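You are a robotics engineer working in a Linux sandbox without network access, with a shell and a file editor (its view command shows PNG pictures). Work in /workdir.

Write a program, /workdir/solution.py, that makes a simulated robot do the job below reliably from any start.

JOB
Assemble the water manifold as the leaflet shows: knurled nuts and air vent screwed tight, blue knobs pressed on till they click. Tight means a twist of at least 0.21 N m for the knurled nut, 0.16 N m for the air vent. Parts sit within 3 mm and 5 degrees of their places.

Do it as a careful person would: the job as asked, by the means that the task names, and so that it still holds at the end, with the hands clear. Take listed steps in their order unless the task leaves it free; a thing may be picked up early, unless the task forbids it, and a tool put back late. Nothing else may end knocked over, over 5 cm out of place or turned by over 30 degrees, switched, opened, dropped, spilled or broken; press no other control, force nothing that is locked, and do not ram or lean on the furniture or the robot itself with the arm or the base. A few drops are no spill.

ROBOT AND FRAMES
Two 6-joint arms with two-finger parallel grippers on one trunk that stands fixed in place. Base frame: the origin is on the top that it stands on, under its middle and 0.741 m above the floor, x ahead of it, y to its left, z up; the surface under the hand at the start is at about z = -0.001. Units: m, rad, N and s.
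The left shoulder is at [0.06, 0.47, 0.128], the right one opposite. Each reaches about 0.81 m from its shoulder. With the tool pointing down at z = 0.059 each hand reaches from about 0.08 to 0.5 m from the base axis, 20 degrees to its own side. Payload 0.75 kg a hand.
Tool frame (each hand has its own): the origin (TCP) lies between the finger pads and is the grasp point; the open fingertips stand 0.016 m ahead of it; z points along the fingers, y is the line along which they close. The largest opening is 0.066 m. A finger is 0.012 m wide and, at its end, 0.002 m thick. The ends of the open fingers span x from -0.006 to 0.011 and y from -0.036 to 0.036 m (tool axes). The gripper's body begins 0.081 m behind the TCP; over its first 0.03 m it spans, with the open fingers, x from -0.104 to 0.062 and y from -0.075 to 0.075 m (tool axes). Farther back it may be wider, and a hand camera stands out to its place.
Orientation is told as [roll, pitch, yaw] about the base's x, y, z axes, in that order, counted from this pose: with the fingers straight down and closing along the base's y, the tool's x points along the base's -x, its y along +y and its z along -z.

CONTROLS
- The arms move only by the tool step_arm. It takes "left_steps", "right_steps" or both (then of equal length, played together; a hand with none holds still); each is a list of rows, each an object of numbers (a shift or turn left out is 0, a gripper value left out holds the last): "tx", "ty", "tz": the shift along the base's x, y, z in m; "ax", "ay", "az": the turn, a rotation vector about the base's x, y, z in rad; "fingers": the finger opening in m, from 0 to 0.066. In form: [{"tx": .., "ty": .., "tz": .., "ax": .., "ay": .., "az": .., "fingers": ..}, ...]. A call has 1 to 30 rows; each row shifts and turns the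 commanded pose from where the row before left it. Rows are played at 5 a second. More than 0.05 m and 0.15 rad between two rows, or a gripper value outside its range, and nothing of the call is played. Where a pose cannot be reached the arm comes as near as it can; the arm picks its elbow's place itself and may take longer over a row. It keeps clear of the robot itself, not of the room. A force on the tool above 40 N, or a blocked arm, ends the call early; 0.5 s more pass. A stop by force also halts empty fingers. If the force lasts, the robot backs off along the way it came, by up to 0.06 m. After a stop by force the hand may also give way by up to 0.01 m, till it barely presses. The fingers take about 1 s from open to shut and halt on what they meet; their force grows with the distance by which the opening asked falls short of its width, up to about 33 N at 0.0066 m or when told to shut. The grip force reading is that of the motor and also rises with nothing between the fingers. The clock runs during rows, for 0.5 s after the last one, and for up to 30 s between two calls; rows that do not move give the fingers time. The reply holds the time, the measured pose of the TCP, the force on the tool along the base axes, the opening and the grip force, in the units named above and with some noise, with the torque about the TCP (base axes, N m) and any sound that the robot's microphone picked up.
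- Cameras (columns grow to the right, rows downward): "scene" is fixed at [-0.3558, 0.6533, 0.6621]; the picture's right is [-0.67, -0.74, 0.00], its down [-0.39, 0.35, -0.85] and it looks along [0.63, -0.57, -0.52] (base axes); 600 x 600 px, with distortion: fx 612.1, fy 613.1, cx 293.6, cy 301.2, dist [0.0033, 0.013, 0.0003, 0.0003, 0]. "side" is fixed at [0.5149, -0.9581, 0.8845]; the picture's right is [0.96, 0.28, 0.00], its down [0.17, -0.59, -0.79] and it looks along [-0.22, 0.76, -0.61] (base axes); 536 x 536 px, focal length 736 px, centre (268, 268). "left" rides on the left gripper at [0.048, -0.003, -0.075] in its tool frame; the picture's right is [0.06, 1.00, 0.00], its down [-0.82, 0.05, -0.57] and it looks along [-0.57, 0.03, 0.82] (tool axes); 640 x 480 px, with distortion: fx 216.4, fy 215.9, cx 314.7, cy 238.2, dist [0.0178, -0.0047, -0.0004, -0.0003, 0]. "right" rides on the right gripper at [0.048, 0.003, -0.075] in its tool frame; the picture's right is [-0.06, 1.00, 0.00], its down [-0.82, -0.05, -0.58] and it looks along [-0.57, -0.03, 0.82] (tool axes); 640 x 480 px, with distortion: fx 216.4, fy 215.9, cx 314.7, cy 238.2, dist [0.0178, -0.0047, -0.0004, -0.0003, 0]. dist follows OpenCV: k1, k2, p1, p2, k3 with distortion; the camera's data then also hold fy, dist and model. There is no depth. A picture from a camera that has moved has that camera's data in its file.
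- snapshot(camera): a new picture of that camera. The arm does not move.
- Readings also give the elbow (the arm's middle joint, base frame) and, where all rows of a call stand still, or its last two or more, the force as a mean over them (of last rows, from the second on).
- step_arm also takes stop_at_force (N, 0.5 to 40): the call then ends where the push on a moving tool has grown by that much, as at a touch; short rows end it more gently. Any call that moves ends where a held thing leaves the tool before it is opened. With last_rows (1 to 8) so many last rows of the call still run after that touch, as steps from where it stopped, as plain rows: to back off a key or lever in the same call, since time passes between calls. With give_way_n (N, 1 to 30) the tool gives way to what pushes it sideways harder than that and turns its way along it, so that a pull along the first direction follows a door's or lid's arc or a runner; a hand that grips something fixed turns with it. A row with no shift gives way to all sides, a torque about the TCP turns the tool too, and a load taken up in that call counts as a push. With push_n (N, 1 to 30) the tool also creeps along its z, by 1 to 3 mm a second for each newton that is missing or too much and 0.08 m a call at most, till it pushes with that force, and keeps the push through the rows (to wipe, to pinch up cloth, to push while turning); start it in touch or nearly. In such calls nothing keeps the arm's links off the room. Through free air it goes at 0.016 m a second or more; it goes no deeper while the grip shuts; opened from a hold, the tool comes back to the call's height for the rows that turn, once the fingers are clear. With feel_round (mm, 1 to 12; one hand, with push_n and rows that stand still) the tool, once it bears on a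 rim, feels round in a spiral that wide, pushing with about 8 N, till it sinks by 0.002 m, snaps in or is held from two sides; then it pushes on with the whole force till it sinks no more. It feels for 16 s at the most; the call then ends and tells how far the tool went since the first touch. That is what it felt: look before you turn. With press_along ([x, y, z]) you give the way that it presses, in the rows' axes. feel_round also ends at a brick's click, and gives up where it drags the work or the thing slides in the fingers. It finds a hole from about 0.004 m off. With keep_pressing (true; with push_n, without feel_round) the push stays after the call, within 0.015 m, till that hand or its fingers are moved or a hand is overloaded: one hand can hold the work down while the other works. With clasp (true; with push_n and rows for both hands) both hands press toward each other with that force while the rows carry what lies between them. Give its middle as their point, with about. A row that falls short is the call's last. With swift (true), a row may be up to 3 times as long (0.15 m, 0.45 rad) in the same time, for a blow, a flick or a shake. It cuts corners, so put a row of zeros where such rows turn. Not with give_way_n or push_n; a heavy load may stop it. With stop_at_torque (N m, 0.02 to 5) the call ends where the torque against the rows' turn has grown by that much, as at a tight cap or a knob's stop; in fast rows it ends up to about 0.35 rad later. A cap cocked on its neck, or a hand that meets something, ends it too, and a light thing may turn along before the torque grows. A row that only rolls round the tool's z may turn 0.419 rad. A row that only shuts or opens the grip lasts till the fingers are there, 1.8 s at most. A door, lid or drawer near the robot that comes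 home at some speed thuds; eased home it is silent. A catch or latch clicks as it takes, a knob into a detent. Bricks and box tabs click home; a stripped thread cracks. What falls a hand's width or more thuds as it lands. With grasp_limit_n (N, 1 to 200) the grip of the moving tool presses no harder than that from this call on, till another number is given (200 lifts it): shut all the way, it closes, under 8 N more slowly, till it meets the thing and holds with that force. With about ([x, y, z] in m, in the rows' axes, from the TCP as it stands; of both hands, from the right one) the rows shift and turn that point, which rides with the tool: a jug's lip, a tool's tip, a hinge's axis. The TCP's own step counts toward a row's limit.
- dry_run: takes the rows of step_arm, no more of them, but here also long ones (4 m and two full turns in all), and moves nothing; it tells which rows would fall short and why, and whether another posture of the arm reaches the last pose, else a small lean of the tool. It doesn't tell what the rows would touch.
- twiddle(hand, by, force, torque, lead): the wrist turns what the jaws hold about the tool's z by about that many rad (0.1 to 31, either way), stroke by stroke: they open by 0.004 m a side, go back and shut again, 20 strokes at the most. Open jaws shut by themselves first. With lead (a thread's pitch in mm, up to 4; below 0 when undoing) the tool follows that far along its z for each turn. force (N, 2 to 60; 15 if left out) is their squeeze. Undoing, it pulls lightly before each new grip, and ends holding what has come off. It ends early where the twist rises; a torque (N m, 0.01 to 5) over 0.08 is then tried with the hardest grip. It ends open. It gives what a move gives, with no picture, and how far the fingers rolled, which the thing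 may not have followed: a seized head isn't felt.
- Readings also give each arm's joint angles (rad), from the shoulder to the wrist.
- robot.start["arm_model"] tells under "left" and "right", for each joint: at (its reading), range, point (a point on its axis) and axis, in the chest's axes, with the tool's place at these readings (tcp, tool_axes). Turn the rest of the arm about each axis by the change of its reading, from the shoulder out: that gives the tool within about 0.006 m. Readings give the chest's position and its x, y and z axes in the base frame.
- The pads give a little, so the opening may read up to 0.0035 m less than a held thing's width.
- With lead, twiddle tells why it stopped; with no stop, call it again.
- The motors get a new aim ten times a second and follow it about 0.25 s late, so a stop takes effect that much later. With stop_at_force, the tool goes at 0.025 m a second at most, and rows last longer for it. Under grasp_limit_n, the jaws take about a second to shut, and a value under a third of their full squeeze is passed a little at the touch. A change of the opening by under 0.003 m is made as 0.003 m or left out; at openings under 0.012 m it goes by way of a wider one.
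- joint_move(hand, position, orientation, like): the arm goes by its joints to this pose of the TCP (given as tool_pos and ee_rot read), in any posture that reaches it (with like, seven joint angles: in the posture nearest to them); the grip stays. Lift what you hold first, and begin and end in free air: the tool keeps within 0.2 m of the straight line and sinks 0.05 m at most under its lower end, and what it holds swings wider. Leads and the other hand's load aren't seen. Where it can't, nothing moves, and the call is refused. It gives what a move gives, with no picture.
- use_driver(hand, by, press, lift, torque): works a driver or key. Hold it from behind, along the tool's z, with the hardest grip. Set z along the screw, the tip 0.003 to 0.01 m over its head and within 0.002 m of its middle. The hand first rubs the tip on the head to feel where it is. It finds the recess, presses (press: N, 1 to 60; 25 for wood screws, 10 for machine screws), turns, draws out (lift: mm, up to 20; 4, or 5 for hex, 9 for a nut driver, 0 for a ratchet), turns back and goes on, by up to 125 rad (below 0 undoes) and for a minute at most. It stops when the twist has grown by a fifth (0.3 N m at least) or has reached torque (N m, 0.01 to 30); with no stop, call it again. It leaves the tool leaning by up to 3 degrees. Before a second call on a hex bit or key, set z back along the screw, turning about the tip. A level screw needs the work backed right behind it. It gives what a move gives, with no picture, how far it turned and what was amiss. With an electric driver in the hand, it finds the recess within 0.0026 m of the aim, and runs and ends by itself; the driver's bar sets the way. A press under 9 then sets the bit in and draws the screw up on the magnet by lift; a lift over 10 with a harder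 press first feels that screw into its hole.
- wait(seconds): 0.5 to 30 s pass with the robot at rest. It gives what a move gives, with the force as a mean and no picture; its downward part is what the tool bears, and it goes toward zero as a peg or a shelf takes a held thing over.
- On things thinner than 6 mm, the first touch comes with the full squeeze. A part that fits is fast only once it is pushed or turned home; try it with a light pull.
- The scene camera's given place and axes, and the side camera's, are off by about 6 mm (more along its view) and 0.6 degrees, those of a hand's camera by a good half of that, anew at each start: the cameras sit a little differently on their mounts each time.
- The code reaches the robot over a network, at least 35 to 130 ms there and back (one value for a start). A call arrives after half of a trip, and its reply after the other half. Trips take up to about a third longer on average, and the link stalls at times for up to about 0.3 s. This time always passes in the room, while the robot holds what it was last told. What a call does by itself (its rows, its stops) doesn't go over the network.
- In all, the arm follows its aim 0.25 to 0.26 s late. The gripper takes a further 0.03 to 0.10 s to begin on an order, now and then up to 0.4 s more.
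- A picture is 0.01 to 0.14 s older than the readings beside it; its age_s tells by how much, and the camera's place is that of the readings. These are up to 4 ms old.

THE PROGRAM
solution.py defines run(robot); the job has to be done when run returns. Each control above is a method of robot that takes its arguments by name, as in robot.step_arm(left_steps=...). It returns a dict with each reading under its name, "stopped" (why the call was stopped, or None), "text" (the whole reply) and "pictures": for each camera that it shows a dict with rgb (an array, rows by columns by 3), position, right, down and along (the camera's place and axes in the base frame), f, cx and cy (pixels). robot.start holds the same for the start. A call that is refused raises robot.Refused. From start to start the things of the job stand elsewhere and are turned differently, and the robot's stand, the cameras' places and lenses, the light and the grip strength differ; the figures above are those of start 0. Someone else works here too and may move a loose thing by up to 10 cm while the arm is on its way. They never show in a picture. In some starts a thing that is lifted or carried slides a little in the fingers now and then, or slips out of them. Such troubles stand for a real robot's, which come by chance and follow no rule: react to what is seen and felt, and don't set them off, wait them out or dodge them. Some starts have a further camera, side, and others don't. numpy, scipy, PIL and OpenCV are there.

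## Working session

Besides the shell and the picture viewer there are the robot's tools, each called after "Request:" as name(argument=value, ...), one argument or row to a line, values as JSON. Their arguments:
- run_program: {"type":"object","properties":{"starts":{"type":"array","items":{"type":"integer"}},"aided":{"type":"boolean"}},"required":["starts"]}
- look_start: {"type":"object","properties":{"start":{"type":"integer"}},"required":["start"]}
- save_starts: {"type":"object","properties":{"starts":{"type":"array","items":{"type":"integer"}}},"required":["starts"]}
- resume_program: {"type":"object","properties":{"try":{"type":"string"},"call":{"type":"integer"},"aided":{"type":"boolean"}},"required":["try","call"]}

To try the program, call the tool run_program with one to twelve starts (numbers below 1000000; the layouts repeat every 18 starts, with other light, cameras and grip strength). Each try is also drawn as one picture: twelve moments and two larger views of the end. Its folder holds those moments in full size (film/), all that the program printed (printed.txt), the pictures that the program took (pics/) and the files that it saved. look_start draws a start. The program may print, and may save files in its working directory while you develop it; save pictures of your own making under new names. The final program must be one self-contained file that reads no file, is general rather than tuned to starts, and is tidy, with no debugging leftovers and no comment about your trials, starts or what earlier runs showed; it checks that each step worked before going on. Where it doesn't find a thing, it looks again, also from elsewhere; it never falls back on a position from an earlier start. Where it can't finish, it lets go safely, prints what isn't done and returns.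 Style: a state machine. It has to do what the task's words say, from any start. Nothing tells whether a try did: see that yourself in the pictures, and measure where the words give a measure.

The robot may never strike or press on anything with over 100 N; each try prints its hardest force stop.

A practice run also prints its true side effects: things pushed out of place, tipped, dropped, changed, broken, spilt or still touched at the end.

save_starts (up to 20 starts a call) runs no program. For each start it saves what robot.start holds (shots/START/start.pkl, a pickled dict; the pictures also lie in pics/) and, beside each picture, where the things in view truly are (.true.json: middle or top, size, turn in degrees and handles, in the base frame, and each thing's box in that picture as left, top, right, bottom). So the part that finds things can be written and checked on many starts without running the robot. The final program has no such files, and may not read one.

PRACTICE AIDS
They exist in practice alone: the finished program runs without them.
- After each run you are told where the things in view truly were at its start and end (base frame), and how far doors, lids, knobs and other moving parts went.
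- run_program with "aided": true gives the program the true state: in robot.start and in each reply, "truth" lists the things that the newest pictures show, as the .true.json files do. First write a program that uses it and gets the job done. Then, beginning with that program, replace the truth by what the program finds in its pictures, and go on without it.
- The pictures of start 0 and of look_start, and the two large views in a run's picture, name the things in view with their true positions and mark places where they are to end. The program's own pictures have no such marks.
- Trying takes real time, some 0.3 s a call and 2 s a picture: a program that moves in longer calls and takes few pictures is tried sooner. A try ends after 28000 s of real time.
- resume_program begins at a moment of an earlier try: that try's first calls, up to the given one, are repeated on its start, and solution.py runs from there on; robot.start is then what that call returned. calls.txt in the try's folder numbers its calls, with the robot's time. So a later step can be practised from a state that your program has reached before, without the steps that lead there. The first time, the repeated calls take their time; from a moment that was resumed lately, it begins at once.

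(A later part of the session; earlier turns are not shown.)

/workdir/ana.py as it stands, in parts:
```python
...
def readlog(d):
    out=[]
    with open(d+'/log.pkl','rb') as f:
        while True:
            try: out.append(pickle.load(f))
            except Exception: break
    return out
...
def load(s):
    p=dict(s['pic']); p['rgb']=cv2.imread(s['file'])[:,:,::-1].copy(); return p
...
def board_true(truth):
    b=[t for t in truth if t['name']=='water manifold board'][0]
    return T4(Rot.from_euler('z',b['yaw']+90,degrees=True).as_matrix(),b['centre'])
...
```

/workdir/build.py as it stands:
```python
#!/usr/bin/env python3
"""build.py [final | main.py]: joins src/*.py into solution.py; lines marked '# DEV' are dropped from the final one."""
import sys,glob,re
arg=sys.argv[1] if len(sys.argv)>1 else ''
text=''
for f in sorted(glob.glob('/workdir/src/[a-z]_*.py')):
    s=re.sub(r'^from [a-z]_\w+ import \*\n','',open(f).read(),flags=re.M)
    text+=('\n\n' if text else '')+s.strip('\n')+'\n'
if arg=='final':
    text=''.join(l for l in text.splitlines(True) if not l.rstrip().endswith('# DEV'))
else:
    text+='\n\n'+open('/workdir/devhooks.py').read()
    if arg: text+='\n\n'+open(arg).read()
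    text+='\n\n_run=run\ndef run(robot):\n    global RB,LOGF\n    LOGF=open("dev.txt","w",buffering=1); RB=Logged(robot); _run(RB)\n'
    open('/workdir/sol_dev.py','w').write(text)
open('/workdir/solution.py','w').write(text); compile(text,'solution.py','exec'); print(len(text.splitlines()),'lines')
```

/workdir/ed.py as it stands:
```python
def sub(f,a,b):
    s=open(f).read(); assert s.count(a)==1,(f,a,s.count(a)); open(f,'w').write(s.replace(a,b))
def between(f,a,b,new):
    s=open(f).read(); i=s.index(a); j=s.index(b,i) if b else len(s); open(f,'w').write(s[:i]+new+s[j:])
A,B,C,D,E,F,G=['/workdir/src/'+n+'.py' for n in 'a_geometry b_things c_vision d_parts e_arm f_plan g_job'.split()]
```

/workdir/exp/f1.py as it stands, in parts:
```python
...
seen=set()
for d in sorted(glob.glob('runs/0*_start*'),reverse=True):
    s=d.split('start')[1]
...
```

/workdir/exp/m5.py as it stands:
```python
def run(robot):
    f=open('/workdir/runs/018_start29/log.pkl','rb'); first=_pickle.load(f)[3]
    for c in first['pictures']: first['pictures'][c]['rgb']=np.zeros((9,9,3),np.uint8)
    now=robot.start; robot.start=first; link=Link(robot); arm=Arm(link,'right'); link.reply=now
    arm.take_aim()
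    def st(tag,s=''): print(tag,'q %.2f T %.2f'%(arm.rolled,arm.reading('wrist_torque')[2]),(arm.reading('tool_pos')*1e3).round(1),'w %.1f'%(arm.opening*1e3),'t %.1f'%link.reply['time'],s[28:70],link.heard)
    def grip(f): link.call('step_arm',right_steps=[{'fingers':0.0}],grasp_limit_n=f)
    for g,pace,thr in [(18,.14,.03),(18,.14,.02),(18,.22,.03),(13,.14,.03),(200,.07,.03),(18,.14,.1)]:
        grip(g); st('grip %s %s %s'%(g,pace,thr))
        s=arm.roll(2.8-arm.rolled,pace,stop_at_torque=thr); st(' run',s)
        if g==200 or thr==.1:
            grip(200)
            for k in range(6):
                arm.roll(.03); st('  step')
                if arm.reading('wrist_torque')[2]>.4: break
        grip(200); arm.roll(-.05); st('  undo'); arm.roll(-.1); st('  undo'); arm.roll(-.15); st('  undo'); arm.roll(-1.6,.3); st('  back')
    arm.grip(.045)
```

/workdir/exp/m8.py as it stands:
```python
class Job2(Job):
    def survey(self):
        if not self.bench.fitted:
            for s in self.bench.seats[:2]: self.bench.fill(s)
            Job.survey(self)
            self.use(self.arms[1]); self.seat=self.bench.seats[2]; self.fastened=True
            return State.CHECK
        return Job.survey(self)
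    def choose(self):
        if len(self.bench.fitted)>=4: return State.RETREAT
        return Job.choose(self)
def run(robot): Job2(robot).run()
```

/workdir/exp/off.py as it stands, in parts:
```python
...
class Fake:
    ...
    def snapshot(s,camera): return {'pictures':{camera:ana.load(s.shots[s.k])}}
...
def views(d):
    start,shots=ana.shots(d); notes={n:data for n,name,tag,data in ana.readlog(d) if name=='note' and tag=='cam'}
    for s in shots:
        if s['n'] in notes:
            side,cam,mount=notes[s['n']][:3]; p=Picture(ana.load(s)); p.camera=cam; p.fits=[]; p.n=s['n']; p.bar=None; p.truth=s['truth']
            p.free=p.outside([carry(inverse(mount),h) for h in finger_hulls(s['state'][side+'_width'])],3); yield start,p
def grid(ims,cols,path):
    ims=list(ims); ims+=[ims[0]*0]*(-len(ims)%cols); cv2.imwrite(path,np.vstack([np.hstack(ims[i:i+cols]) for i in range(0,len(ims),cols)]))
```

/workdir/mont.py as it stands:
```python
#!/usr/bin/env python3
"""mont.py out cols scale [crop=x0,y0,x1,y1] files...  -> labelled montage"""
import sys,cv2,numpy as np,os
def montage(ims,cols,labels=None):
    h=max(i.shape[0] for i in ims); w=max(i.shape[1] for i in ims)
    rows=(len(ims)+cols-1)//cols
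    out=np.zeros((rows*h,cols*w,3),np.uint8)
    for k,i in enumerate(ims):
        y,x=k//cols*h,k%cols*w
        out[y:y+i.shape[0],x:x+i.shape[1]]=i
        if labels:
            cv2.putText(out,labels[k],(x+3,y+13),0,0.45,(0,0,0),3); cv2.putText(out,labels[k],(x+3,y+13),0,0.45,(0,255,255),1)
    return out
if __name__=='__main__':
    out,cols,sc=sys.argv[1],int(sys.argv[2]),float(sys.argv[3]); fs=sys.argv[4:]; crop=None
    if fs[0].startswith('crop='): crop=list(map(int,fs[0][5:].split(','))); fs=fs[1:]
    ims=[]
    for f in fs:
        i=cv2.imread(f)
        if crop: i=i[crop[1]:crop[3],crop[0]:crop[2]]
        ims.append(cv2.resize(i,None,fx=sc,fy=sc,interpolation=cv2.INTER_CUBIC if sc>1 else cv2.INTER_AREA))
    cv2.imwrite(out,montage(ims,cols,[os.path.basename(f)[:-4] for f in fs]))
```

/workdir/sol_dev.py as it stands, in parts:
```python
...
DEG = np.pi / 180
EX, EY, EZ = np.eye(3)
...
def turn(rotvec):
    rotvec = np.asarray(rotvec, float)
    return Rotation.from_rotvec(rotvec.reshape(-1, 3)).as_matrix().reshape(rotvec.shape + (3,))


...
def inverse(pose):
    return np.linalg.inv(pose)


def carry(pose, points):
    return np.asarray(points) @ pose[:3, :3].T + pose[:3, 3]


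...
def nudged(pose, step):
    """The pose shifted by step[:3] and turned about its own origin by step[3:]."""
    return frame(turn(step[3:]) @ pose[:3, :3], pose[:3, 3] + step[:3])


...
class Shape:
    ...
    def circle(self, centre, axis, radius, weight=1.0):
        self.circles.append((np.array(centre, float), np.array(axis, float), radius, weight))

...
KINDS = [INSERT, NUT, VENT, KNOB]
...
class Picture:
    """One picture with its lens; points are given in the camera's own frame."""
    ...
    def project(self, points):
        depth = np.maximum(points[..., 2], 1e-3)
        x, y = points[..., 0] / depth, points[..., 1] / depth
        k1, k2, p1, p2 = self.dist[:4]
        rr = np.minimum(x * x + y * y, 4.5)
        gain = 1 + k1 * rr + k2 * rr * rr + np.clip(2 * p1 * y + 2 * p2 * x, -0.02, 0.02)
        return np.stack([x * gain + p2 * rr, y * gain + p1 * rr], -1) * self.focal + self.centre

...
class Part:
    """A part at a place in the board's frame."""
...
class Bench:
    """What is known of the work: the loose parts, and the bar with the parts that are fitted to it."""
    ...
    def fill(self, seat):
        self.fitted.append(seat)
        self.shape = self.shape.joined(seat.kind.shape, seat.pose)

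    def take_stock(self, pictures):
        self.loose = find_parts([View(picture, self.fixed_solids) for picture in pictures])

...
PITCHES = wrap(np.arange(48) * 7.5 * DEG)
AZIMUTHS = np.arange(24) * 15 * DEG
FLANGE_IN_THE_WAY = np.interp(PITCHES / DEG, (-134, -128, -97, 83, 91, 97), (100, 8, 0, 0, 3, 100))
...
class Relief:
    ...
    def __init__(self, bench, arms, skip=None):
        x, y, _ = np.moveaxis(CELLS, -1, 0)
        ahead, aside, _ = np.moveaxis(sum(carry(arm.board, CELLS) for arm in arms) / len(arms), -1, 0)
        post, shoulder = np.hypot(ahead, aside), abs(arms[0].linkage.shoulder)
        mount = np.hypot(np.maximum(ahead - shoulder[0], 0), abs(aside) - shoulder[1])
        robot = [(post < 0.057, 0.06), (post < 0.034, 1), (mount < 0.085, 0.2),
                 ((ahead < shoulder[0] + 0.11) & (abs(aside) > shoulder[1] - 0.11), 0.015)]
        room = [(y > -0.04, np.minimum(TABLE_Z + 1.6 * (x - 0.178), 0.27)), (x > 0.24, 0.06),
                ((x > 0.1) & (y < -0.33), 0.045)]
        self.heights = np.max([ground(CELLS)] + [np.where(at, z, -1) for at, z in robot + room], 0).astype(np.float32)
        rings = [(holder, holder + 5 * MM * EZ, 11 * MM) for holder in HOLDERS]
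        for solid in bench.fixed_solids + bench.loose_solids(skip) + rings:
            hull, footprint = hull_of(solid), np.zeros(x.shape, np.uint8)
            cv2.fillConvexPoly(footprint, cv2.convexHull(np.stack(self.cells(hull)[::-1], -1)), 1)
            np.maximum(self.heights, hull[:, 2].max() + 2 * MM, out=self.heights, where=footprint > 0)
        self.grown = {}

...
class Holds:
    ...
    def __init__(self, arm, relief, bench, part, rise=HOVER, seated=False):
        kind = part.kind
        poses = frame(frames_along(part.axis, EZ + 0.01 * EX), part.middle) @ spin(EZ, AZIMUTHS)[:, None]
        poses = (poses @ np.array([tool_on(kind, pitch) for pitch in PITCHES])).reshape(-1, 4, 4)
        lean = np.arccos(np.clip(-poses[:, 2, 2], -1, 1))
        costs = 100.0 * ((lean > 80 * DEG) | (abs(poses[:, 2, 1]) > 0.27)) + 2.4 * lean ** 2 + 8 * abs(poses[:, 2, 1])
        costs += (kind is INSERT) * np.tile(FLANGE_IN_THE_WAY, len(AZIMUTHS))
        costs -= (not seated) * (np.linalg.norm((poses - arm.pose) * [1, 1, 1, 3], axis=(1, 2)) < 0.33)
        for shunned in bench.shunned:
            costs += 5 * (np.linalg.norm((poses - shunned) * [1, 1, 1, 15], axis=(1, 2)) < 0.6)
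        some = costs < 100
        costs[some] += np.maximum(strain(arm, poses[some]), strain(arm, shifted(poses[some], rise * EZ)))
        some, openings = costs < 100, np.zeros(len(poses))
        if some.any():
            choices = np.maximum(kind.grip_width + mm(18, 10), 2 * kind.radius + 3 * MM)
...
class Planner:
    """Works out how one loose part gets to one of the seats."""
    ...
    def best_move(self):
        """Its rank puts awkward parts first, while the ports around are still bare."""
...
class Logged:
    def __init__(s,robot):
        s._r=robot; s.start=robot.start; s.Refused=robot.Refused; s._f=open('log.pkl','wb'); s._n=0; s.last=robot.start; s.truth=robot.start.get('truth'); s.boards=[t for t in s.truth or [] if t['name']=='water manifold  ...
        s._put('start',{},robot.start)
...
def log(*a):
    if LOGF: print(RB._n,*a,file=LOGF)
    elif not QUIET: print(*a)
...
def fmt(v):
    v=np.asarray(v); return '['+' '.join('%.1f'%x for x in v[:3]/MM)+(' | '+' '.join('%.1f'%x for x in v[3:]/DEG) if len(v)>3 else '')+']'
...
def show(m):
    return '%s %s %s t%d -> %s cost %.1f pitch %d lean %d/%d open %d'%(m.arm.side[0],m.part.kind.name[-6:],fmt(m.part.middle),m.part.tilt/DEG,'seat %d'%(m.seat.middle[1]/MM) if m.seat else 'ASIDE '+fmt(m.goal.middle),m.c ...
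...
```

Request:
resume_program(
  try="023_start51",
  call=123,
  aided=true,
)

```text
start 51: the program crashed; ended at 257 s after 0 calls; force stops 0; side effects: none; picture: runs/024_start51/film.png
truly, at the start (base frame, m): valve insert middle [0.036, 0.072, 0.006], turned 78.0 degrees; valve insert middle [0.112, 0.161, 0.028], turned -140.0 degrees; valve insert middle [0.223, 0.165, 0.028], turned -103.0 degrees; valve insert middle [0.302, 0.062, 0.028], turned 36.0 degrees; knurled nut middle [0.294, 0.139, 0.013], turned -103.0 degrees; valve knob middle [0.031, -0.301, 0.015], turned 175.0 degrees; knurled nut middle [0.313, -0.014, 0.013], turned 24.0 degrees; valve knob middle [0.178, -0.341, 0.015], turned -74.0 degrees; knurled nut middle [0.362, 0.123, 0.013], turned -103.0 degrees; valve knob middle [0.309, -0.344, 0.013], turned -147.0 degrees; knurled nut middle [0.408, 0.076, 0.01], turned -177.0 degrees; valve knob middle [0.267, -0.173, 0.015], turned -142.0 degrees; air vent middle [0.235, -0.35, 0.032], turned -103.0 degrees; teal t-shirt middle [0.448, -0.326, 0.029], its own corners (two of the hem, then the upper outer ends) [[0.526, -0.339, -0.001], [0.454, -0.331, -0.001], [0.421, -0.219, -0.002], [0.484, -0.413, -0.002]], the middle of its top edge [0.371, -0.285, 0.002], 20% lying open; folded teal t-shirt middle [0.349, -0.594, 0.032], turned 78.0 degrees; folded teal t-shirt middle [0.349, -0.589, 0.011], turned 76.0 degrees
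truly, at the end (base frame, m): valve insert middle [0.036, 0.072, 0.006], turned 78.0 degrees; valve insert middle [0.16, 0.019, 0.079], turned -72.0 degrees; valve insert middle [0.147, -0.04, 0.079], turned -54.0 degrees; valve insert middle [0.131, -0.1, 0.084], turned 163.0 degrees; knurled nut middle [0.294, 0.138, 0.013], turned -103.0 degrees; valve knob middle [0.031, -0.302, 0.015], turned 175.0 degrees; knurled nut middle [0.313, -0.015, 0.013], turned 24.0 degrees; valve knob middle [0.178, -0.342, 0.015], turned -74.0 degrees; knurled nut middle [0.362, 0.123, 0.013], turned -103.0 degrees; valve knob middle [0.31, -0.344, 0.013], turned -146.0 degrees; knurled nut middle [0.408, 0.076, 0.01], turned -176.0 degrees; valve knob middle [0.267, -0.173, 0.015], turned -142.0 degrees; air vent middle [0.235, -0.351, 0.032], turned -103.0 degrees; folded teal t-shirt middle [0.349, -0.594, 0.032], turned 78.0 degrees; teal t-shirt middle [0.448, -0.326, 0.029], its own corners (two of the hem, then the upper outer ends) [[0.526, -0.339, -0.001], [0.454, -0.331, -0.001], [0.421, -0.219, -0.002], [0.484, -0.413, -0.002]], the middle of its top edge [0.371, -0.285, 0.002], 20% lying open; folded teal t-shirt middle [0.349, -0.589, 0.011], turned 76.0 degrees
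Traceback (most recent call last):
  File "solution.py", line 1931, in run
    LOGF=open("dev.txt","w",buffering=1); RB=Logged(robot); _run(RB)
                                                            ~~~~^^^^
  File "solution.py", line 1925, in run
    def run(robot): Job2(robot).run()
                    ~~~~^^^^^^^
  File "solution.py", line 1455, in __init__
    self.arms = [Arm(self.link, side) for side in ("left", "right")]
                 ~~~^^^^^^^^^^^^^^^^^
  File "solution.py", line 905, in __init__
    self.first_mount = inverse(self.linkage.pose(self.q)) @ Picture(start["pictures"][side]).told
                                                                    ~~~~~~~~~~~~~~~~~^^^^^^
KeyError: 'left'
```

```bash
cd /workdir && python3 - <<'E'
from ed import *
sub('exp/m8.py',"def run(robot): Job2(robot).run()","""def run(robot):
    robot.start['pictures']={c:robot.snapshot(camera=c)['pictures'][c] for c in ('left','right')}
    Job2(robot).run()""")
E
python3 build.py exp/m8.py
```

```text
1933 lines
```

Request:
resume_program(
  try="023_start51",
  call=123,
  aided=true,
)

```text
start 51: the program ran to its end; ended at 754 s after 218 calls; force stops 0; side effects: none; picture: runs/025_start51/film.png
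truly, at the start (base frame, m): valve insert middle [0.036, 0.072, 0.006], turned 78.0 degrees; valve insert middle [0.112, 0.161, 0.028], turned -140.0 degrees; valve insert middle [0.223, 0.165, 0.028], turned -103.0 degrees; valve insert middle [0.302, 0.062, 0.028], turned 36.0 degrees; knurled nut middle [0.294, 0.139, 0.013], turned -103.0 degrees; valve knob middle [0.031, -0.301, 0.015], turned 175.0 degrees; knurled nut middle [0.313, -0.014, 0.013], turned 24.0 degrees; valve knob middle [0.178, -0.341, 0.015], turned -74.0 degrees; knurled nut middle [0.362, 0.123, 0.013], turned -103.0 degrees; valve knob middle [0.309, -0.344, 0.013], turned -147.0 degrees; knurled nut middle [0.408, 0.076, 0.01], turned -177.0 degrees; valve knob middle [0.267, -0.173, 0.015], turned -142.0 degrees; air vent middle [0.235, -0.35, 0.032], turned -103.0 degrees; teal t-shirt middle [0.448, -0.326, 0.029], its own corners (two of the hem, then the upper outer ends) [[0.526, -0.339, -0.001], [0.454, -0.331, -0.001], [0.421, -0.219, -0.002], [0.484, -0.413, -0.002]], the middle of its top edge [0.371, -0.285, 0.002], 20% lying open; folded teal t-shirt middle [0.349, -0.594, 0.032], turned 78.0 degrees; folded teal t-shirt middle [0.349, -0.589, 0.011], turned 76.0 degrees
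truly, at the end (base frame, m): valve insert middle [0.036, 0.072, 0.006], turned 78.0 degrees; valve insert middle [0.16, 0.02, 0.079], turned -72.0 degrees; valve insert middle [0.147, -0.039, 0.079], turned -54.0 degrees; valve insert middle [0.131, -0.099, 0.084], turned 163.0 degrees; knurled nut middle [0.294, 0.139, 0.013], turned -103.0 degrees; valve knob middle [0.031, -0.301, 0.015], turned 175.0 degrees; knurled nut middle [0.313, -0.014, 0.013], turned 24.0 degrees; valve knob middle [0.178, -0.342, 0.015], turned -74.0 degrees; knurled nut middle [0.362, 0.123, 0.013], turned -103.0 degrees; valve knob middle [0.31, -0.344, 0.013], turned -146.0 degrees; knurled nut middle [0.408, 0.076, 0.01], turned -177.0 degrees; valve knob middle [0.267, -0.173, 0.015], turned -142.0 degrees; air vent middle [0.235, -0.35, 0.032], turned -103.0 degrees; folded teal t-shirt middle [0.349, -0.594, 0.032], turned 78.0 degrees; teal t-shirt middle [0.448, -0.326, 0.029], its own corners (two of the hem, then the upper outer ends) [[0.526, -0.339, -0.001], [0.454, -0.331, -0.001], [0.421, -0.219, -0.002], [0.484, -0.413, -0.002]], the middle of its top edge [0.371, -0.285, 0.002], 20% lying open; folded teal t-shirt middle [0.349, -0.589, 0.011], turned 76.0 degrees
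check: the right arm did not get through (stopped in row 5 (right hand): the held thing left the tool; the commanded pose is now the measured one)
check: the right arm did not get through (stopped in row 5 (right hand): the held thing left the tool; the commanded pose is now the measured one)
check: the right arm did not get through (stopped in row 5 (right hand): the held thing left the tool; the commanded pose is now the measured one)
choose: no valve insert is in reach
choose: no valve insert is in reach
choose: no valve insert is in reach
choose: no valve insert is in reach
choose: no valve insert is in reach
choose: no valve insert is in reach
choose: no valve insert is in reach
choose: no valve insert is in reach
choose: no valve insert is in reach
Not done: the valve insert at -80 mm along the bar.
Not done: the knurled nut at +100 mm along the bar.
Not done: the knurled nut at +40 mm along the bar.
Not done: the knurled nut at -20 mm along the bar.
Not done: the knurled nut at -80 mm along the bar.
Not done: the air vent at -136 mm along the bar.
Not done: the valve knob at +100 mm along the bar.
Not done: the valve knob at +40 mm along the bar.
Not done: the valve knob at -20 mm along the bar.
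Not done: the valve knob at -80 mm along the bar.
```

```bash
cd /workdir && grep -v "  see \|route\|settle" runs/025_start51/dev.txt | cut -c1-170 | head -90
```

```text
2 == ORIENT t256 real 4 cpu 0
19 == SURVEY t291 real 39 cpu 9
35   found air vent [86.0 -245.1 26.4] 0 err[-0.3 -0.2 -0.6] t0/0 q 0.47 e 0.62 shows 1.00
35   found valve knob [27.4 -248.8 9.5] 0 err[-1.3 0.1 -0.5] t0/0 q 0.95 e 0.75 shows 1.00
35   found valve knob [77.5 -64.4 9.6] 0 err[0.0 -0.2 -0.4] t0/0 q 0.66 e 0.88 shows 1.00
35   found valve knob [-125.2 -242.1 9.6] 0 err[-1.7 0.9 -0.4] t0/0 q 0.90 e 0.74 shows 1.00
35   found valve knob [157.7 -222.2 7.4] 22 err[-0.1 -1.1 -0.6] t22/23 q 0.63 e 0.85 shows 1.00
35   found knurled nut [105.3 246.3 8.0] 0 err[1.9 0.7 -0.0] t0/0 q 0.81 e 0.94 shows 1.00
35   found knurled nut [87.2 101.3 8.0] 0 err[0.5 1.2 -0.0] t0/0 q 0.90 e 0.95 shows 1.00
35   found knurled nut [160.3 210.2 4.7] 21 err[1.5 0.0 -0.3] t21/20 q 0.64 e 0.91 shows 1.00
35   found knurled nut [35.2 246.2 8.0] 0 err[1.4 1.3 0.0] t0/0 q 0.80 e 0.92 shows 1.00
35   found valve insert [-201.2 124.7 0.9] 104 err[1.6 2.1 -0.1] t104/104 q 0.71 e 0.70 shows 0.88
35 == CHECK t326 real 76 cpu 19
38   CHECK valve insert 0.32 like -0.08 up -2.0 1 err[1.8 3.4 -7.7] t1/11
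40   CHECK valve insert 0.62 like 0.45 up 0.1 7 err[1.7 1.0 -5.5] t7/11
40 == PRESS_HOME t342 real 88 cpu 19
49   press 25 [0.0 0.3 -6.2] 
49 == CHECK t354 real 109 cpu 19
50    > step_arm {'stopped': 'stopped in row 5 (right hand): the held thing left the tool; the commanded pose is now the measured one', 'stopped in row 5 (right hand)': '
51 TROUBLE the right arm did not get through (stopped in row 5 (right hand): the held thing left the tool; the commanded pose is now the measured one)
51 == RECOVER t358 real 114 cpu 19
53 == CHECK t360 real 116 cpu 19
57   CHECK valve insert 0.65 like 0.47 up 1.0 7 err[0.9 1.8 -4.4] t7/11
57 == PRESS_HOME t363 real 119 cpu 20
65   press 25 [0.3 -0.3 -6.7] 
65 == CHECK t375 real 138 cpu 20
66    > step_arm {'stopped': 'stopped in row 5 (right hand): the held thing left the tool; the commanded pose is now the measured one', 'stopped in row 5 (right hand)': '
67 TROUBLE the right arm did not get through (stopped in row 5 (right hand): the held thing left the tool; the commanded pose is now the measured one)
67 == RECOVER t379 real 143 cpu 20
69 == CHECK t381 real 145 cpu 20
73   CHECK valve insert 0.64 like 0.45 up -0.0 5 err[1.1 0.9 -5.7] t5/11
73 == PRESS_HOME t385 real 149 cpu 20
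84   press 25 [0.8 -0.1 -7.0] 
84 == CHECK t400 real 171 cpu 20
85    > step_arm {'stopped': 'stopped in row 5 (right hand): the held thing left the tool; the commanded pose is now the measured one', 'stopped in row 5 (right hand)': '
86 TROUBLE the right arm did not get through (stopped in row 5 (right hand): the held thing left the tool; the commanded pose is now the measured one)
86 == RECOVER t403 real 175 cpu 20
88 == CHECK t405 real 177 cpu 20
92   CHECK valve insert 0.58 like 0.46 up -1.0 5 err[1.3 1.2 -6.4] t5/10
92 == CHOOSE t409 real 180 cpu 20
92 TROUBLE no valve insert is in reach
92 == RECOVER t409 real 181 cpu 21
93 == SURVEY t411 real 182 cpu 21
108   found air vent [85.5 -244.6 26.4] 0 err[-0.6 -0.7 -0.6] t0/0 q 0.55 e 0.68 shows 1.00
108   found valve knob [27.3 -248.5 9.5] 0 err[-1.4 0.4 -0.5] t0/0 q 0.89 e 0.77 shows 1.00
108   found valve knob [-125.0 -241.6 9.6] 0 err[-1.3 0.5 -0.4] t0/0 q 0.73 e 0.88 shows 1.00
108   found valve knob [77.2 -64.4 9.6] 0 err[-0.2 -0.2 -0.4] t0/0 q 0.71 e 0.91 shows 0.98
108   found valve knob [156.2 -221.4 8.5] 23 err[-1.6 -0.3 0.5] t23/22 q 0.56 e 0.81 shows 1.00
108   found knurled nut [86.5 100.8 7.9] 0 err[0.0 -0.2 -0.1] t0/0 q 0.94 e 0.96 shows 1.00
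108   found knurled nut [159.0 209.8 5.1] 21 err[0.2 -0.3 0.1] t21/20 q 0.94 e 0.92 shows 1.00
108   found valve insert [-202.5 124.3 0.9] 104 err[0.2 1.7 -0.1] t104/104 q 0.66 e 0.72 shows 1.00
108   found knurled nut [104.2 245.7 8.0] 0 err[0.8 0.2 0.0] t0/0 q 0.49 e 0.95 shows 1.00
108   found knurled nut [34.3 245.7 8.1] 0 err[0.7 -0.2 0.1] t0/0 q 0.28 e 0.89 shows 1.00
108 == CHOOSE t446 real 220 cpu 31
108 TROUBLE no valve insert is in reach
108 == RECOVER t446 real 220 cpu 31
109 == SURVEY t456 real 226 cpu 31
124   found air vent [85.1 -245.2 26.4] 0 err[-0.9 -1.3 -0.6] t0/0 q 0.50 e 0.62 shows 1.00
124   found valve knob [27.0 -249.2 9.5] 0 err[-1.7 -0.3 -0.5] t0/0 q 0.96 e 0.81 shows 1.00
124   found valve knob [76.7 -65.1 9.5] 0 err[-0.7 -0.9 -0.5] t0/0 q 0.69 e 0.92 shows 1.00
124   found valve knob [-125.3 -241.9 9.6] 0 err[-1.6 0.1 -0.4] t0/0 q 0.89 e 0.74 shows 1.00
124   found valve knob [155.6 -222.1 8.5] 22 err[-2.2 -0.9 0.5] t22/22 q 0.68 e 0.84 shows 1.00
124   found knurled nut [35.9 246.1 8.0] 0 err[2.3 0.2 -0.0] t0/0 q 0.84 e 0.93 shows 1.00
124   found knurled nut [106.4 246.4 8.0] 0 err[2.9 0.8 -0.0] t0/0 q 0.83 e 0.95 shows 1.00
124   found knurled nut [88.4 100.4 8.1] 0 err[1.9 -0.6 0.1] t0/0 q 0.76 e 0.93 shows 1.00
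124   found knurled nut [162.5 210.4 4.4] 20 err[3.7 0.3 -0.6] t20/20 q 0.94 e 0.90 shows 1.00
124   found valve insert [-201.4 124.2 0.9] 104 err[1.3 1.7 -0.1] t104/104 q 0.67 e 0.69 shows 1.00
124   found valve insert [145.3 -443.1 0.9] 104 (no truth) q 0.37 e 0.37 shows 1.00
124 == CHOOSE t489 real 262 cpu 41
124 TROUBLE no valve insert is in reach
124 == RECOVER t489 real 263 cpu 42
125 == SURVEY t500 real 269 cpu 42
140   found air vent [85.8 -245.0 26.5] 0 err[-0.2 -1.1 -0.5] t0/0 q 0.54 e 0.78 shows 1.00
140   found valve knob [27.5 -249.0 9.5] 0 err[-1.2 -0.0 -0.5] t0/0 q 0.94 e 0.78 shows 1.00
140   found valve knob [77.7 -64.9 9.6] 0 err[0.2 -0.7 -0.4] t0/0 q 0.71 e 0.91 shows 1.00
140   found valve knob [157.8 -222.2 7.4] 22 err[0.0 -1.0 -0.6] t22/22 q 0.63 e 0.82 shows 1.00
140   found valve knob [-125.1 -241.9 9.6] 0 err[-1.4 0.1 -0.4] t0/0 q 0.73 e 0.83 shows 1.00
140   found knurled nut [87.3 100.6 7.9] 0 err[0.8 -0.4 -0.1] t0/0 q 0.85 e 0.95 shows 1.00
140   found knurled nut [160.4 210.2 4.7] 21 err[1.6 0.1 -0.3] t21/20 q 0.90 e 0.92 shows 1.00
140   found knurled nut [105.0 245.8 8.0] 0 err[1.6 0.3 0.0] t0/0 q 0.54 e 0.94 shows 1.00
140   found valve insert [-202.8 124.6 0.9] 104 err[-0.0 2.0 -0.1] t104/104 q 0.68 e 0.74 shows 0.94
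140   found knurled nut [34.9 245.7 8.1] 0 err[1.3 -0.1 0.1] t0/0 q 0.31 e 0.89 shows 1.00
140 == CHOOSE t532 real 301 cpu 51
140 TROUBLE no valve insert is in reach
140 == RECOVER t532 real 302 cpu 52
141 == SURVEY t541 real 307 cpu 52
154   found air vent [85.3 -245.6 26.4] 0 err[-0.8 -1.7 -0.6] t0/0 q 0.49 e 0.64 shows 1.00
154   found air vent [23.5 233.9 26.5] 0 (no truth) q 0.16 e 0.35 shows 1.00
154   found valve knob [27.0 -249.4 9.5] 0 err[-1.8 -0.5 -0.5] t0/0 q 0.85 e 0.78 shows 1.00
154   found valve knob [-125.0 -241.6 9.6] 0 err[-1.3 0.4 -0.4] t0/0 q 0.89 e 0.72 shows 1.00
```

```bash
cd /workdir
cat exp/t6.py; ls runs/025_start51/pics | grep png | sed -n 9,16p; python3 mont.py v/a.png 2 1 $(ls runs/025_start51/pics/*.png | sed -n '10,11p')
```

```text
from off import *
import time,pickle,os
sol_dev.QUIET=True
def show(m): 
    return '%s %s %s t%d -> %s cost %.1f pitch %d lean %d/%d open %d'%(m.arm.side[0],m.part.kind.name[-6:],fmt(m.part.middle),m.part.tilt/DEG,'seat %d'%(m.seat.middle[1]/MM) if m.seat else 'ASIDE '+fmt(m.goal.middle),m.cost,m.pitch/DEG,angle(-EZ,m.grasp[:3,2])/DEG,angle(-EZ,m.release[:3,2])/DEG,m.opening/MM)
for d in sys.argv[1:]:
    f=Fake(d); arms=list(f.arms.values()); b=Bench(); b.take_stock([p for _,p in views(d)]); print(d,len(b.loose),round(arms[0].linkage.span,3)); t=time.time()
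    for a in arms: a.first_board=ana.board_true(f.start['truth'])
    for step in range(30):
        if not b.open_seats: break
        kind=b.open_seats[0].kind; seats=[s for s in b.open_seats if s.kind is kind]; parts=[p for p in b.loose if p.kind is kind]
        M=[Planner(b,arms,p,seats).best_move() for p in parts]
        m=min(filter(None,M),key=lambda m:m.rank,default=None)
        if not m: print('  STUCK',kind.name,[fmt(p.middle) for p in parts]); b.loose.remove(parts[0]); b.fill(seats[0]); continue
        if m.cost>14 or (m.pitch and m.part.kind.tall): print('  ',show(m))
        b.loose.remove(m.part)
        if m.seat: b.fill(m.seat)
        else: b.loose.append(m.goal)
    print('  steps',step,'t %.0f'%(time.time()-t))
175_left.png
176_left.png
179_left.png
181_left.png
187_right.png
189_right.png
191_right.png
195_right.png
```

View /workdir/v/a.png

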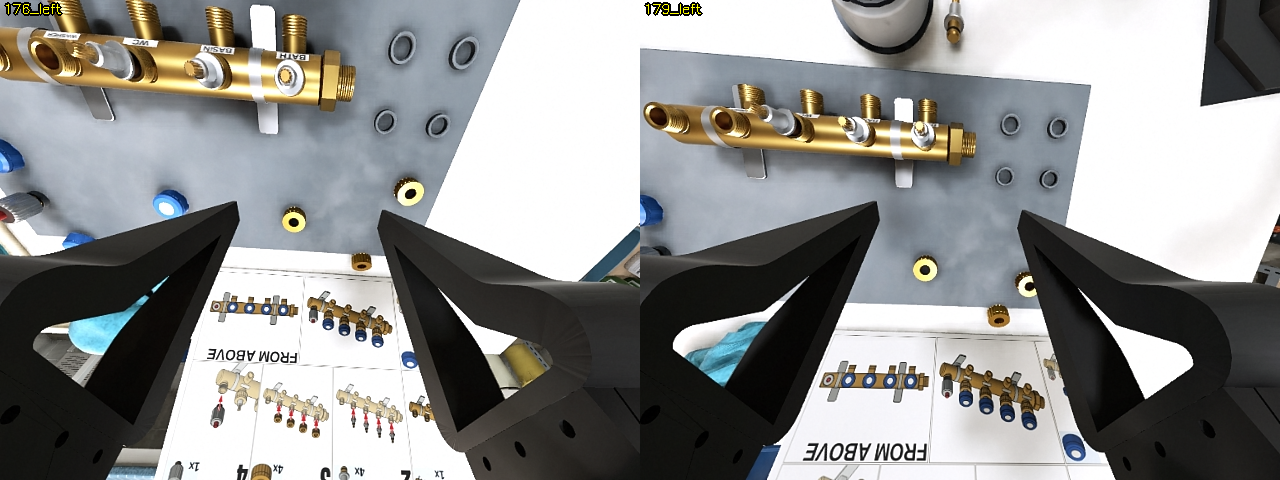

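```bash
cd /workdir && cat > exp/t7.py <<'E'
"""planner over all layouts with noise: t7.py NREP [layouts]"""
from off import *
import time,pickle,os,glob
sol_dev.QUIET=True
C='exp/layouts.pkl'; L=pickle.load(open(C,'rb')) if os.path.exists(C) else {}
for d in sorted(glob.glob('runs/0*_start*'),reverse=True):
    k=int(d.split('start')[1])%18
    if k in L or int(d[5:8]) not in (16,17,18,21,22,23) and int(d[5:8])<27 or not os.path.exists(d+'/log.pkl'): continue
    B=None
    for n,name,kw,r in ana.readlog(d):
        if name!='note' and any(t['name']=='water manifold board' for t in r.get('truth') or []): B=ana.board_true(r['truth']); break
    if B is None: continue
    b=Bench(); V=[]
    for _,p in views(d):
        if p.n>36 or len(V)>5: break
        V.append(p)
    if len(V)<4: continue
    b.take_stock(V); print(k,d,len(b.loose))
    if len(b.loose)==13: L[k]=(d,B,[(KINDS.index(p.kind),p.middle,p.axis) for p in b.loose]); pickle.dump(L,open(C,'wb'))
print('missing',set(range(18))-set(L))
rng=np.random.default_rng(1)
for k in [int(a) for a in sys.argv[2:]] or sorted(L):
  d,B,P=L[k]; f=Fake(d); arms=list(f.arms.values())
  for rep in range(int(sys.argv[1])):
    b=Bench(); t=time.time(); s=float(rep>0)
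    b.loose=[Part(KINDS[i],m+s*rng.normal(0,1.2e-3,3)*[1,1,.2],turn(s*EZ*rng.normal(0,3*DEG))@a) for i,m,a in P]
    for a in arms: a.first_board=nudged(B,s*np.r_[rng.normal(0,4e-3,3),0,0,rng.normal(0,.7*DEG)])
    worst=[]
    for step in range(30):
        if not b.open_seats: break
        kind=b.open_seats[0].kind; seats=[s for s in b.open_seats if s.kind is kind]; parts=[p for p in b.loose if p.kind is kind]
        M=[Planner(b,arms,p,seats).best_move() for p in parts]
        m=min(filter(None,M),key=lambda m:m.rank,default=None)
        if not m: print('  STUCK',k,kind.name,[fmt(p.middle) for p in parts]); b.loose.remove(parts[0]); b.fill(seats[0]); continue
        tk=m.taking.costs[list(PITCHES).index(m.pitch)]
        if tk>9 or abs(m.grasp[2,1])>.27 or abs(m.release[2,1])>.27 or m.cost>25: worst.append(show(m)+' take %.1f side %d'%(tk,np.degrees(np.arcsin(m.grasp[2,1]))))
        b.loose.remove(m.part)
        if m.seat: b.fill(m.seat)
        else: b.loose.append(m.goal)
    print(k,'steps',step,'t %.0f'%(time.time()-t),*['\n    '+w for w in worst],flush=True)
E
python3 build.py >/dev/null; OMP_NUM_THREADS=1 timeout 560 python3 exp/t7.py 1 2>&1 | head -90
```

```text
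12 runs/023_start66 13
5 runs/023_start59 13
2 runs/023_start56 13
17 runs/023_start53 13
16 runs/023_start52 13
15 runs/023_start51 13
14 runs/023_start50 13
11 runs/023_start47 13
6 runs/023_start42 13
9 runs/022_start9 13
8 runs/022_start8 13
13 runs/022_start13 13
10 runs/022_start10 13
1 runs/022_start1 13
7 runs/021_start43 13
4 runs/021_start40 13
0 runs/021_start36 13
3 runs/017_start21 13
missing set()
0 steps 14 t 5
1 steps 14 t 5
2 steps 18 t 8 
    l insert [-208.6 -42.4 0.8] t104 -> ASIDE [67.5 155.0 8.9] cost 46.5 pitch -120 lean 21/16 open 29 take 20.1 side -14
3 steps 16 t 6
4 steps 15 t 5
5 steps 15 t 5
6 steps 17 t 6
7 steps 15 t 5
8 steps 16 t 5
9 steps 18 t 7
10 steps 16 t 7
11 steps 18 t 8
12 steps 15 t 5
13 steps 14 t 4
14 steps 14 t 4
  STUCK 15 valve insert ['[-201.9 123.7 0.9]']
15 steps 16 t 8
16 steps 16 t 6
17 steps 14 t 5
```

```bash
cd /workdir && python3 - <<'E'
from ed import *
sub(F,"AZIMUTHS = np.arange(24) * 15 * DEG","AZIMUTHS = np.arange(48) * 7.5 * DEG")
sub(F,"""        lean = np.arccos(np.clip(-poses[:, 2, 2], -1, 1))
        costs = 100.0 * ((lean > 80 * DEG) | (abs(poses[:, 2, 1]) > 0.27)) + 2.4 * lean ** 2 + 8 * abs(poses[:, 2, 1])
""","""        lean, cant = np.arccos(np.clip(-poses[:, 2, 2], -1, 1)), abs(poses[:, 2, 1])
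        costs = 100.0 * ((lean > 80 * DEG) | (cant > 0.52)) + 2.4 * lean ** 2 + 8 * cant + 3 * (cant > 0.27)
""")
E
python3 build.py >/dev/null; OMP_NUM_THREADS=1 timeout 560 python3 exp/t7.py 6 15 2 2>&1 | head -90
```

```text
missing set()
15 steps 17 t 12 
    l insert [-201.9 123.7 0.9] t103 -> ASIDE [17.5 117.5 8.9] cost 36.2 pitch -97 lean 23/6 open 24 take 19.3 side 21
15 steps 17 t 12 
    l insert [-202.0 123.7 0.5] t103 -> ASIDE [17.5 120.0 8.9] cost 36.5 pitch -104 lean 21/1 open 24 take 16.8 side 21
  STUCK 15 valve insert ['[-203.3 123.9 0.3]']
15 steps 16 t 14
  STUCK 15 valve insert ['[-202.4 123.4 0.8]']
15 steps 16 t 14
15 steps 17 t 12 
    l insert [-200.8 123.6 0.4] t103 -> ASIDE [17.5 117.5 8.9] cost 36.5 pitch -104 lean 21/1 open 24 take 16.8 side 21
15 steps 17 t 12 
    l insert [-201.3 125.6 0.3] t103 -> ASIDE [17.5 120.0 8.9] cost 34.5 pitch -104 lean 21/1 open 24 take 14.9 side 21
2 steps 18 t 14 
    l insert [-208.6 -42.4 0.8] t104 -> ASIDE [67.5 155.0 8.9] cost 44.3 pitch -120 lean 17/16 open 29 take 18.1 side -7
2 steps 18 t 12 
    r insert [-208.4 -40.1 0.8] t104 -> ASIDE [-210.0 -115.0 0.9] cost 38.8 pitch -112 lean 22/8 open 24 take 17.0 side -21
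2 steps 19 t 13 
    l insert [-207.7 -42.0 1.0] t104 -> ASIDE [67.5 152.5 8.9] cost 44.3 pitch -120 lean 17/16 open 29 take 17.9 side -7
2 steps 18 t 12 
    r insert [-210.8 -43.8 0.8] t104 -> ASIDE [-207.5 -72.5 0.9] cost 45.6 pitch -112 lean 22/11 open 24 take 19.0 side -21
  STUCK 2 valve insert ['[-209.2 -42.8 1.0]']
2 steps 16 t 13
2 steps 18 t 13 
    l insert [-209.5 -44.0 0.4] t104 -> ASIDE [50.0 165.0 8.9] cost 41.1 pitch -120 lean 17/16 open 29 take 15.2 side -7
```

```bash
cd /workdir && cat > exp/t8.py <<'E'
from off import *
import pickle
L=pickle.load(open('exp/layouts.pkl','rb')); ims=[]
for k in (15,2):
    d,B,P=L[k]
    for _,p in views(d):
        if p.n>45: break
        c=carry(inverse(B@p.camera),np.array([0.01,0,0.02])); 
        if c[2]<0: continue
        u=p.project(c)
        if not(0<u[0]<640 and -10<u[1]<480): continue
        x0,y0=int(np.clip(u[0]-100,0,440)),int(np.clip(u[1]-60,0,360)); sc=3
        im=cv2.resize((p.rgb[y0:y0+120,x0:x0+200,::-1]*255).astype(np.uint8),None,fx=sc,fy=sc,interpolation=cv2.INTER_CUBIC)
        for r,z,col in ((.05,0,(0,0,255)),(.057,0,(255,0,0)),(.045,.04,(0,255,0)),(.03,.06,(0,255,255)),(.03,.1,(0,255,255))):
            t=np.arange(0,6.3,.1); X=np.c_[r*np.cos(t),r*np.sin(t),z+0*t]
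            for v in p.project(carry(inverse(B@p.camera),X)): cv2.circle(im,tuple(np.round((v-[x0,y0]+.5)*sc).astype(int).tolist()),1,col,-1)
        ims.append(im)
d=L[15][0]; import json
for d in ('runs/023_start51','runs/023_start56'):
  for cam in ('scene','side'):
    try: j=json.load(open(d+'/pics/000_%s.json'%cam))
    except: continue
    j['rgb']=cv2.imread(d+'/pics/000_%s.png'%cam)[:,:,::-1]; p=Picture(j); u=p.project(carry(inverse(p.told),np.array([0,0,.04])))
    x0,y0=int(np.clip(u[0]-75,0,p.width-150)),int(np.clip(u[1]-45,0,p.height-90)); sc=4
    im=cv2.resize((p.rgb[y0:y0+90,x0:x0+150,::-1]*255).astype(np.uint8),None,fx=sc,fy=sc,interpolation=cv2.INTER_CUBIC)
    for r,z,col in ((.05,0,(0,0,255)),(.045,.04,(0,255,0)),(.03,.1,(0,255,255))):
            t=np.arange(0,6.3,.2); X=np.c_[r*np.cos(t),r*np.sin(t),z+0*t]
            for v in p.project(carry(inverse(p.told),X)): cv2.circle(im,tuple(np.round((v-[x0,y0]+.5)*sc).astype(int).tolist()),1,col,-1)
    ims.append(im)
grid(ims[:8],2,'v/a.png'); print(len(ims))
E
OMP_NUM_THREADS=1 python3 exp/t8.py
```

```text
9
```

View /workdir/v/a.png

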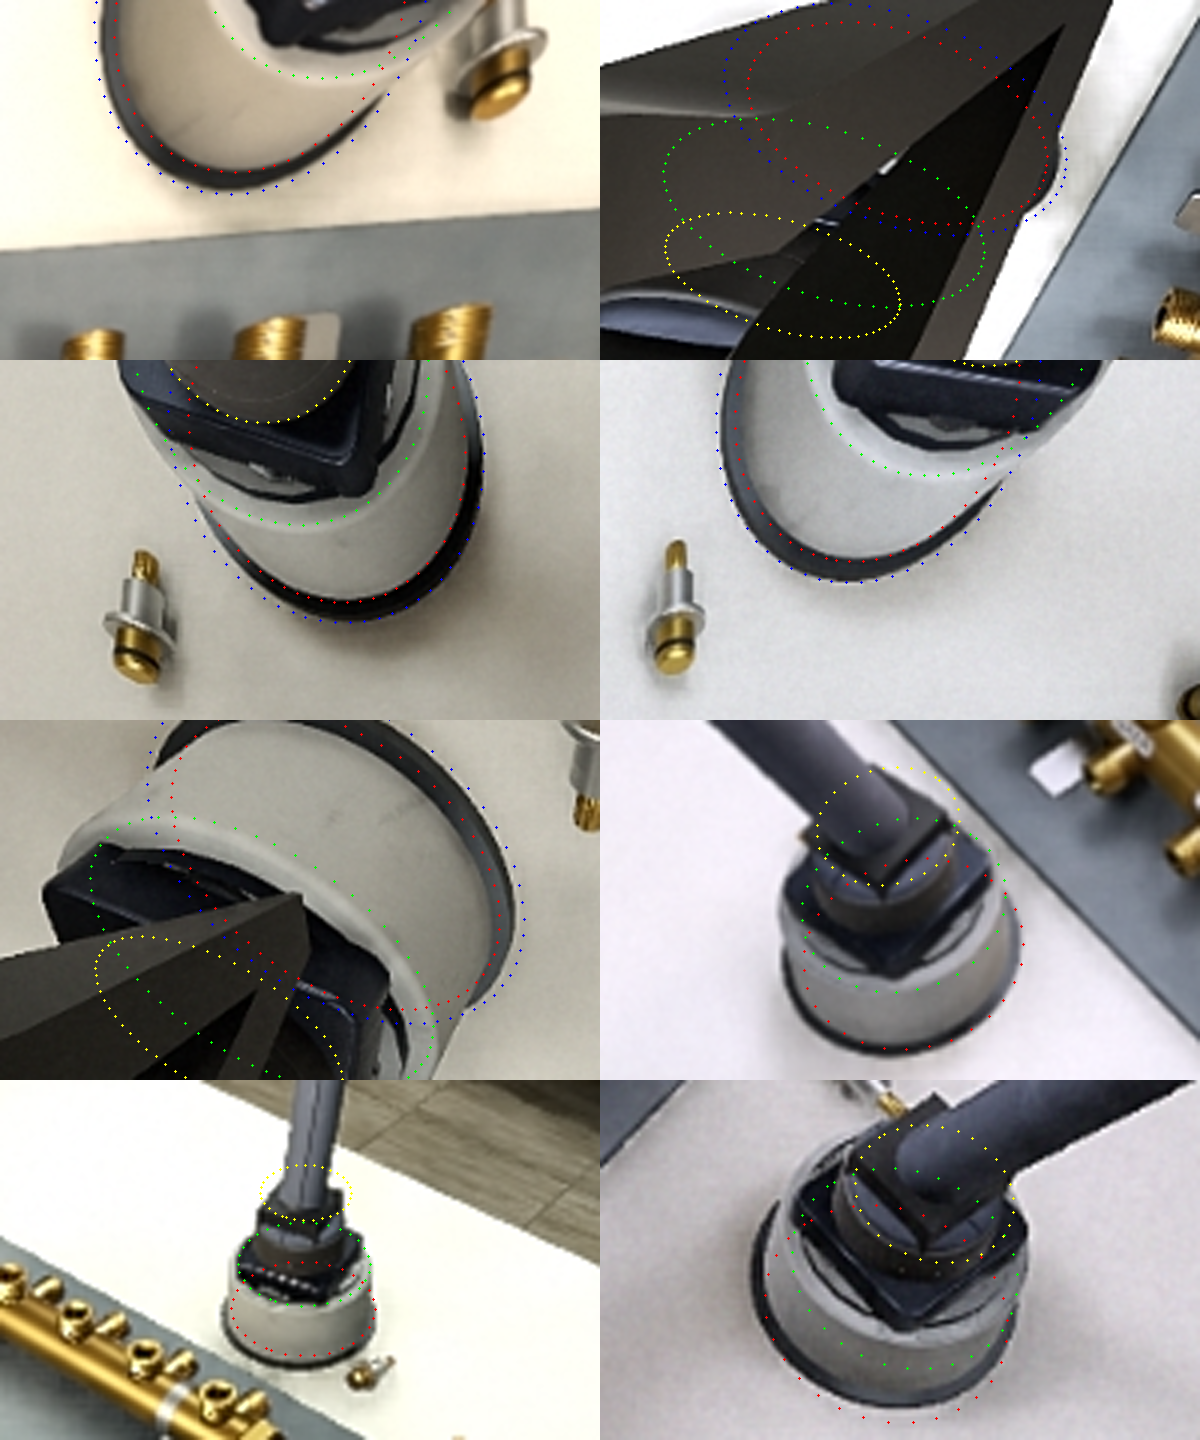

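```bash
cd /workdir && python3 - <<'E'
from ed import *
sub(F,"""        robot = [(post < 0.057, 0.06), (post < 0.034, 1), (mount < 0.085, 0.2),
                 ((ahead""","""        robot = [(post < 0.056, 0.008), (post < 0.051, 0.056), (post < 0.033, 0.09), (post < 0.022, 1),
                 (mount < 0.085, 0.2), ((ahead""")
E
python3 build.py >/dev/null; OMP_NUM_THREADS=1 timeout 560 python3 exp/t7.py 10 15 2 2>&1 | grep -v steps | head -90
```

```text
missing set()
    l insert [-201.9 123.7 0.9] t103 -> seat 40 cost 24.1 pitch -75 lean 36/75 open 24 take 11.0 side 21
    l insert [-202.0 123.7 0.5] t103 -> ASIDE [17.5 120.0 8.9] cost 26.6 pitch -97 lean 23/6 open 24 take 9.8 side 21
    l insert [-203.3 123.9 0.3] t103 -> ASIDE [17.5 120.0 8.9] cost 40.9 pitch -104 lean 21/1 open 24 take 21.4 side 21
    l insert [-202.4 123.4 0.8] t103 -> ASIDE [17.5 115.0 8.9] cost 28.7 pitch -97 lean 23/6 open 24 take 11.9 side 21
    l insert [-200.8 123.6 0.4] t103 -> ASIDE [17.5 117.5 8.9] cost 26.7 pitch -97 lean 23/6 open 24 take 9.8 side 21
    l insert [-201.3 125.6 0.3] t103 -> ASIDE [17.5 120.0 8.9] cost 26.6 pitch -97 lean 23/6 open 24 take 9.8 side 21
    l insert [-201.7 124.0 0.7] t103 -> ASIDE [15.0 122.5 8.9] cost 32.5 pitch -97 lean 23/6 open 24 take 14.8 side 21
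    l insert [-201.6 125.9 0.9] t103 -> seat 40 cost 24.1 pitch -75 lean 36/75 open 24 take 11.0 side 21
    l insert [-200.9 124.0 1.0] t103 -> seat 40 cost 23.1 pitch -75 lean 36/75 open 24 take 10.0 side 21
    l insert [-204.1 122.2 0.8] t103 -> seat 40 cost 24.1 pitch -75 lean 36/75 open 24 take 11.0 side 21
    r insert [-208.6 -42.4 0.8] t104 -> ASIDE [7.5 10.0 8.9] cost 32.9 pitch -97 lean 23/6 open 24 take 12.4 side -21
    r insert [-209.5 -44.0 0.4] t104 -> ASIDE [7.5 7.5 8.9] cost 32.7 pitch -97 lean 22/6 open 24 take 12.4 side -21
    r insert [-208.4 -44.1 0.9] t104 -> ASIDE [-210.0 -117.5 0.9] cost 28.9 pitch -97 lean 23/6 open 24 take 12.4 side -21
    r insert [-209.7 -42.4 0.7] t104 -> ASIDE [7.5 7.5 8.9] cost 32.6 pitch -97 lean 22/6 open 24 take 12.3 side -21
    r insert [-208.3 -43.4 0.9] t104 -> seat -80 cost 24.1 pitch -75 lean 36/75 open 24 take 13.0 side -21
    r insert [-208.5 -41.9 1.0] t104 -> ASIDE [7.5 10.0 8.9] cost 38.4 pitch -104 lean 21/1 open 29 take 13.3 side -21
    r insert [-211.5 -42.4 0.7] t104 -> ASIDE [7.5 7.5 8.9] cost 32.6 pitch -97 lean 23/6 open 24 take 12.4 side -21
    r insert [-209.3 -41.3 0.9] t104 -> ASIDE [-210.0 -112.5 0.9] cost 29.1 pitch -104 lean 21/1 open 29 take 10.4 side -21
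    r insert [-208.1 -42.2 1.1] t104 -> ASIDE [-210.0 -110.0 0.9] cost 28.0 pitch -104 lean 14/1 open 29 take 9.2 side -14
    r insert [-209.6 -42.4 0.8] t104 -> ASIDE [-37.5 -210.0 8.9] cost 26.1 pitch -97 lean 23/6 open 24 take 9.3 side -21
```

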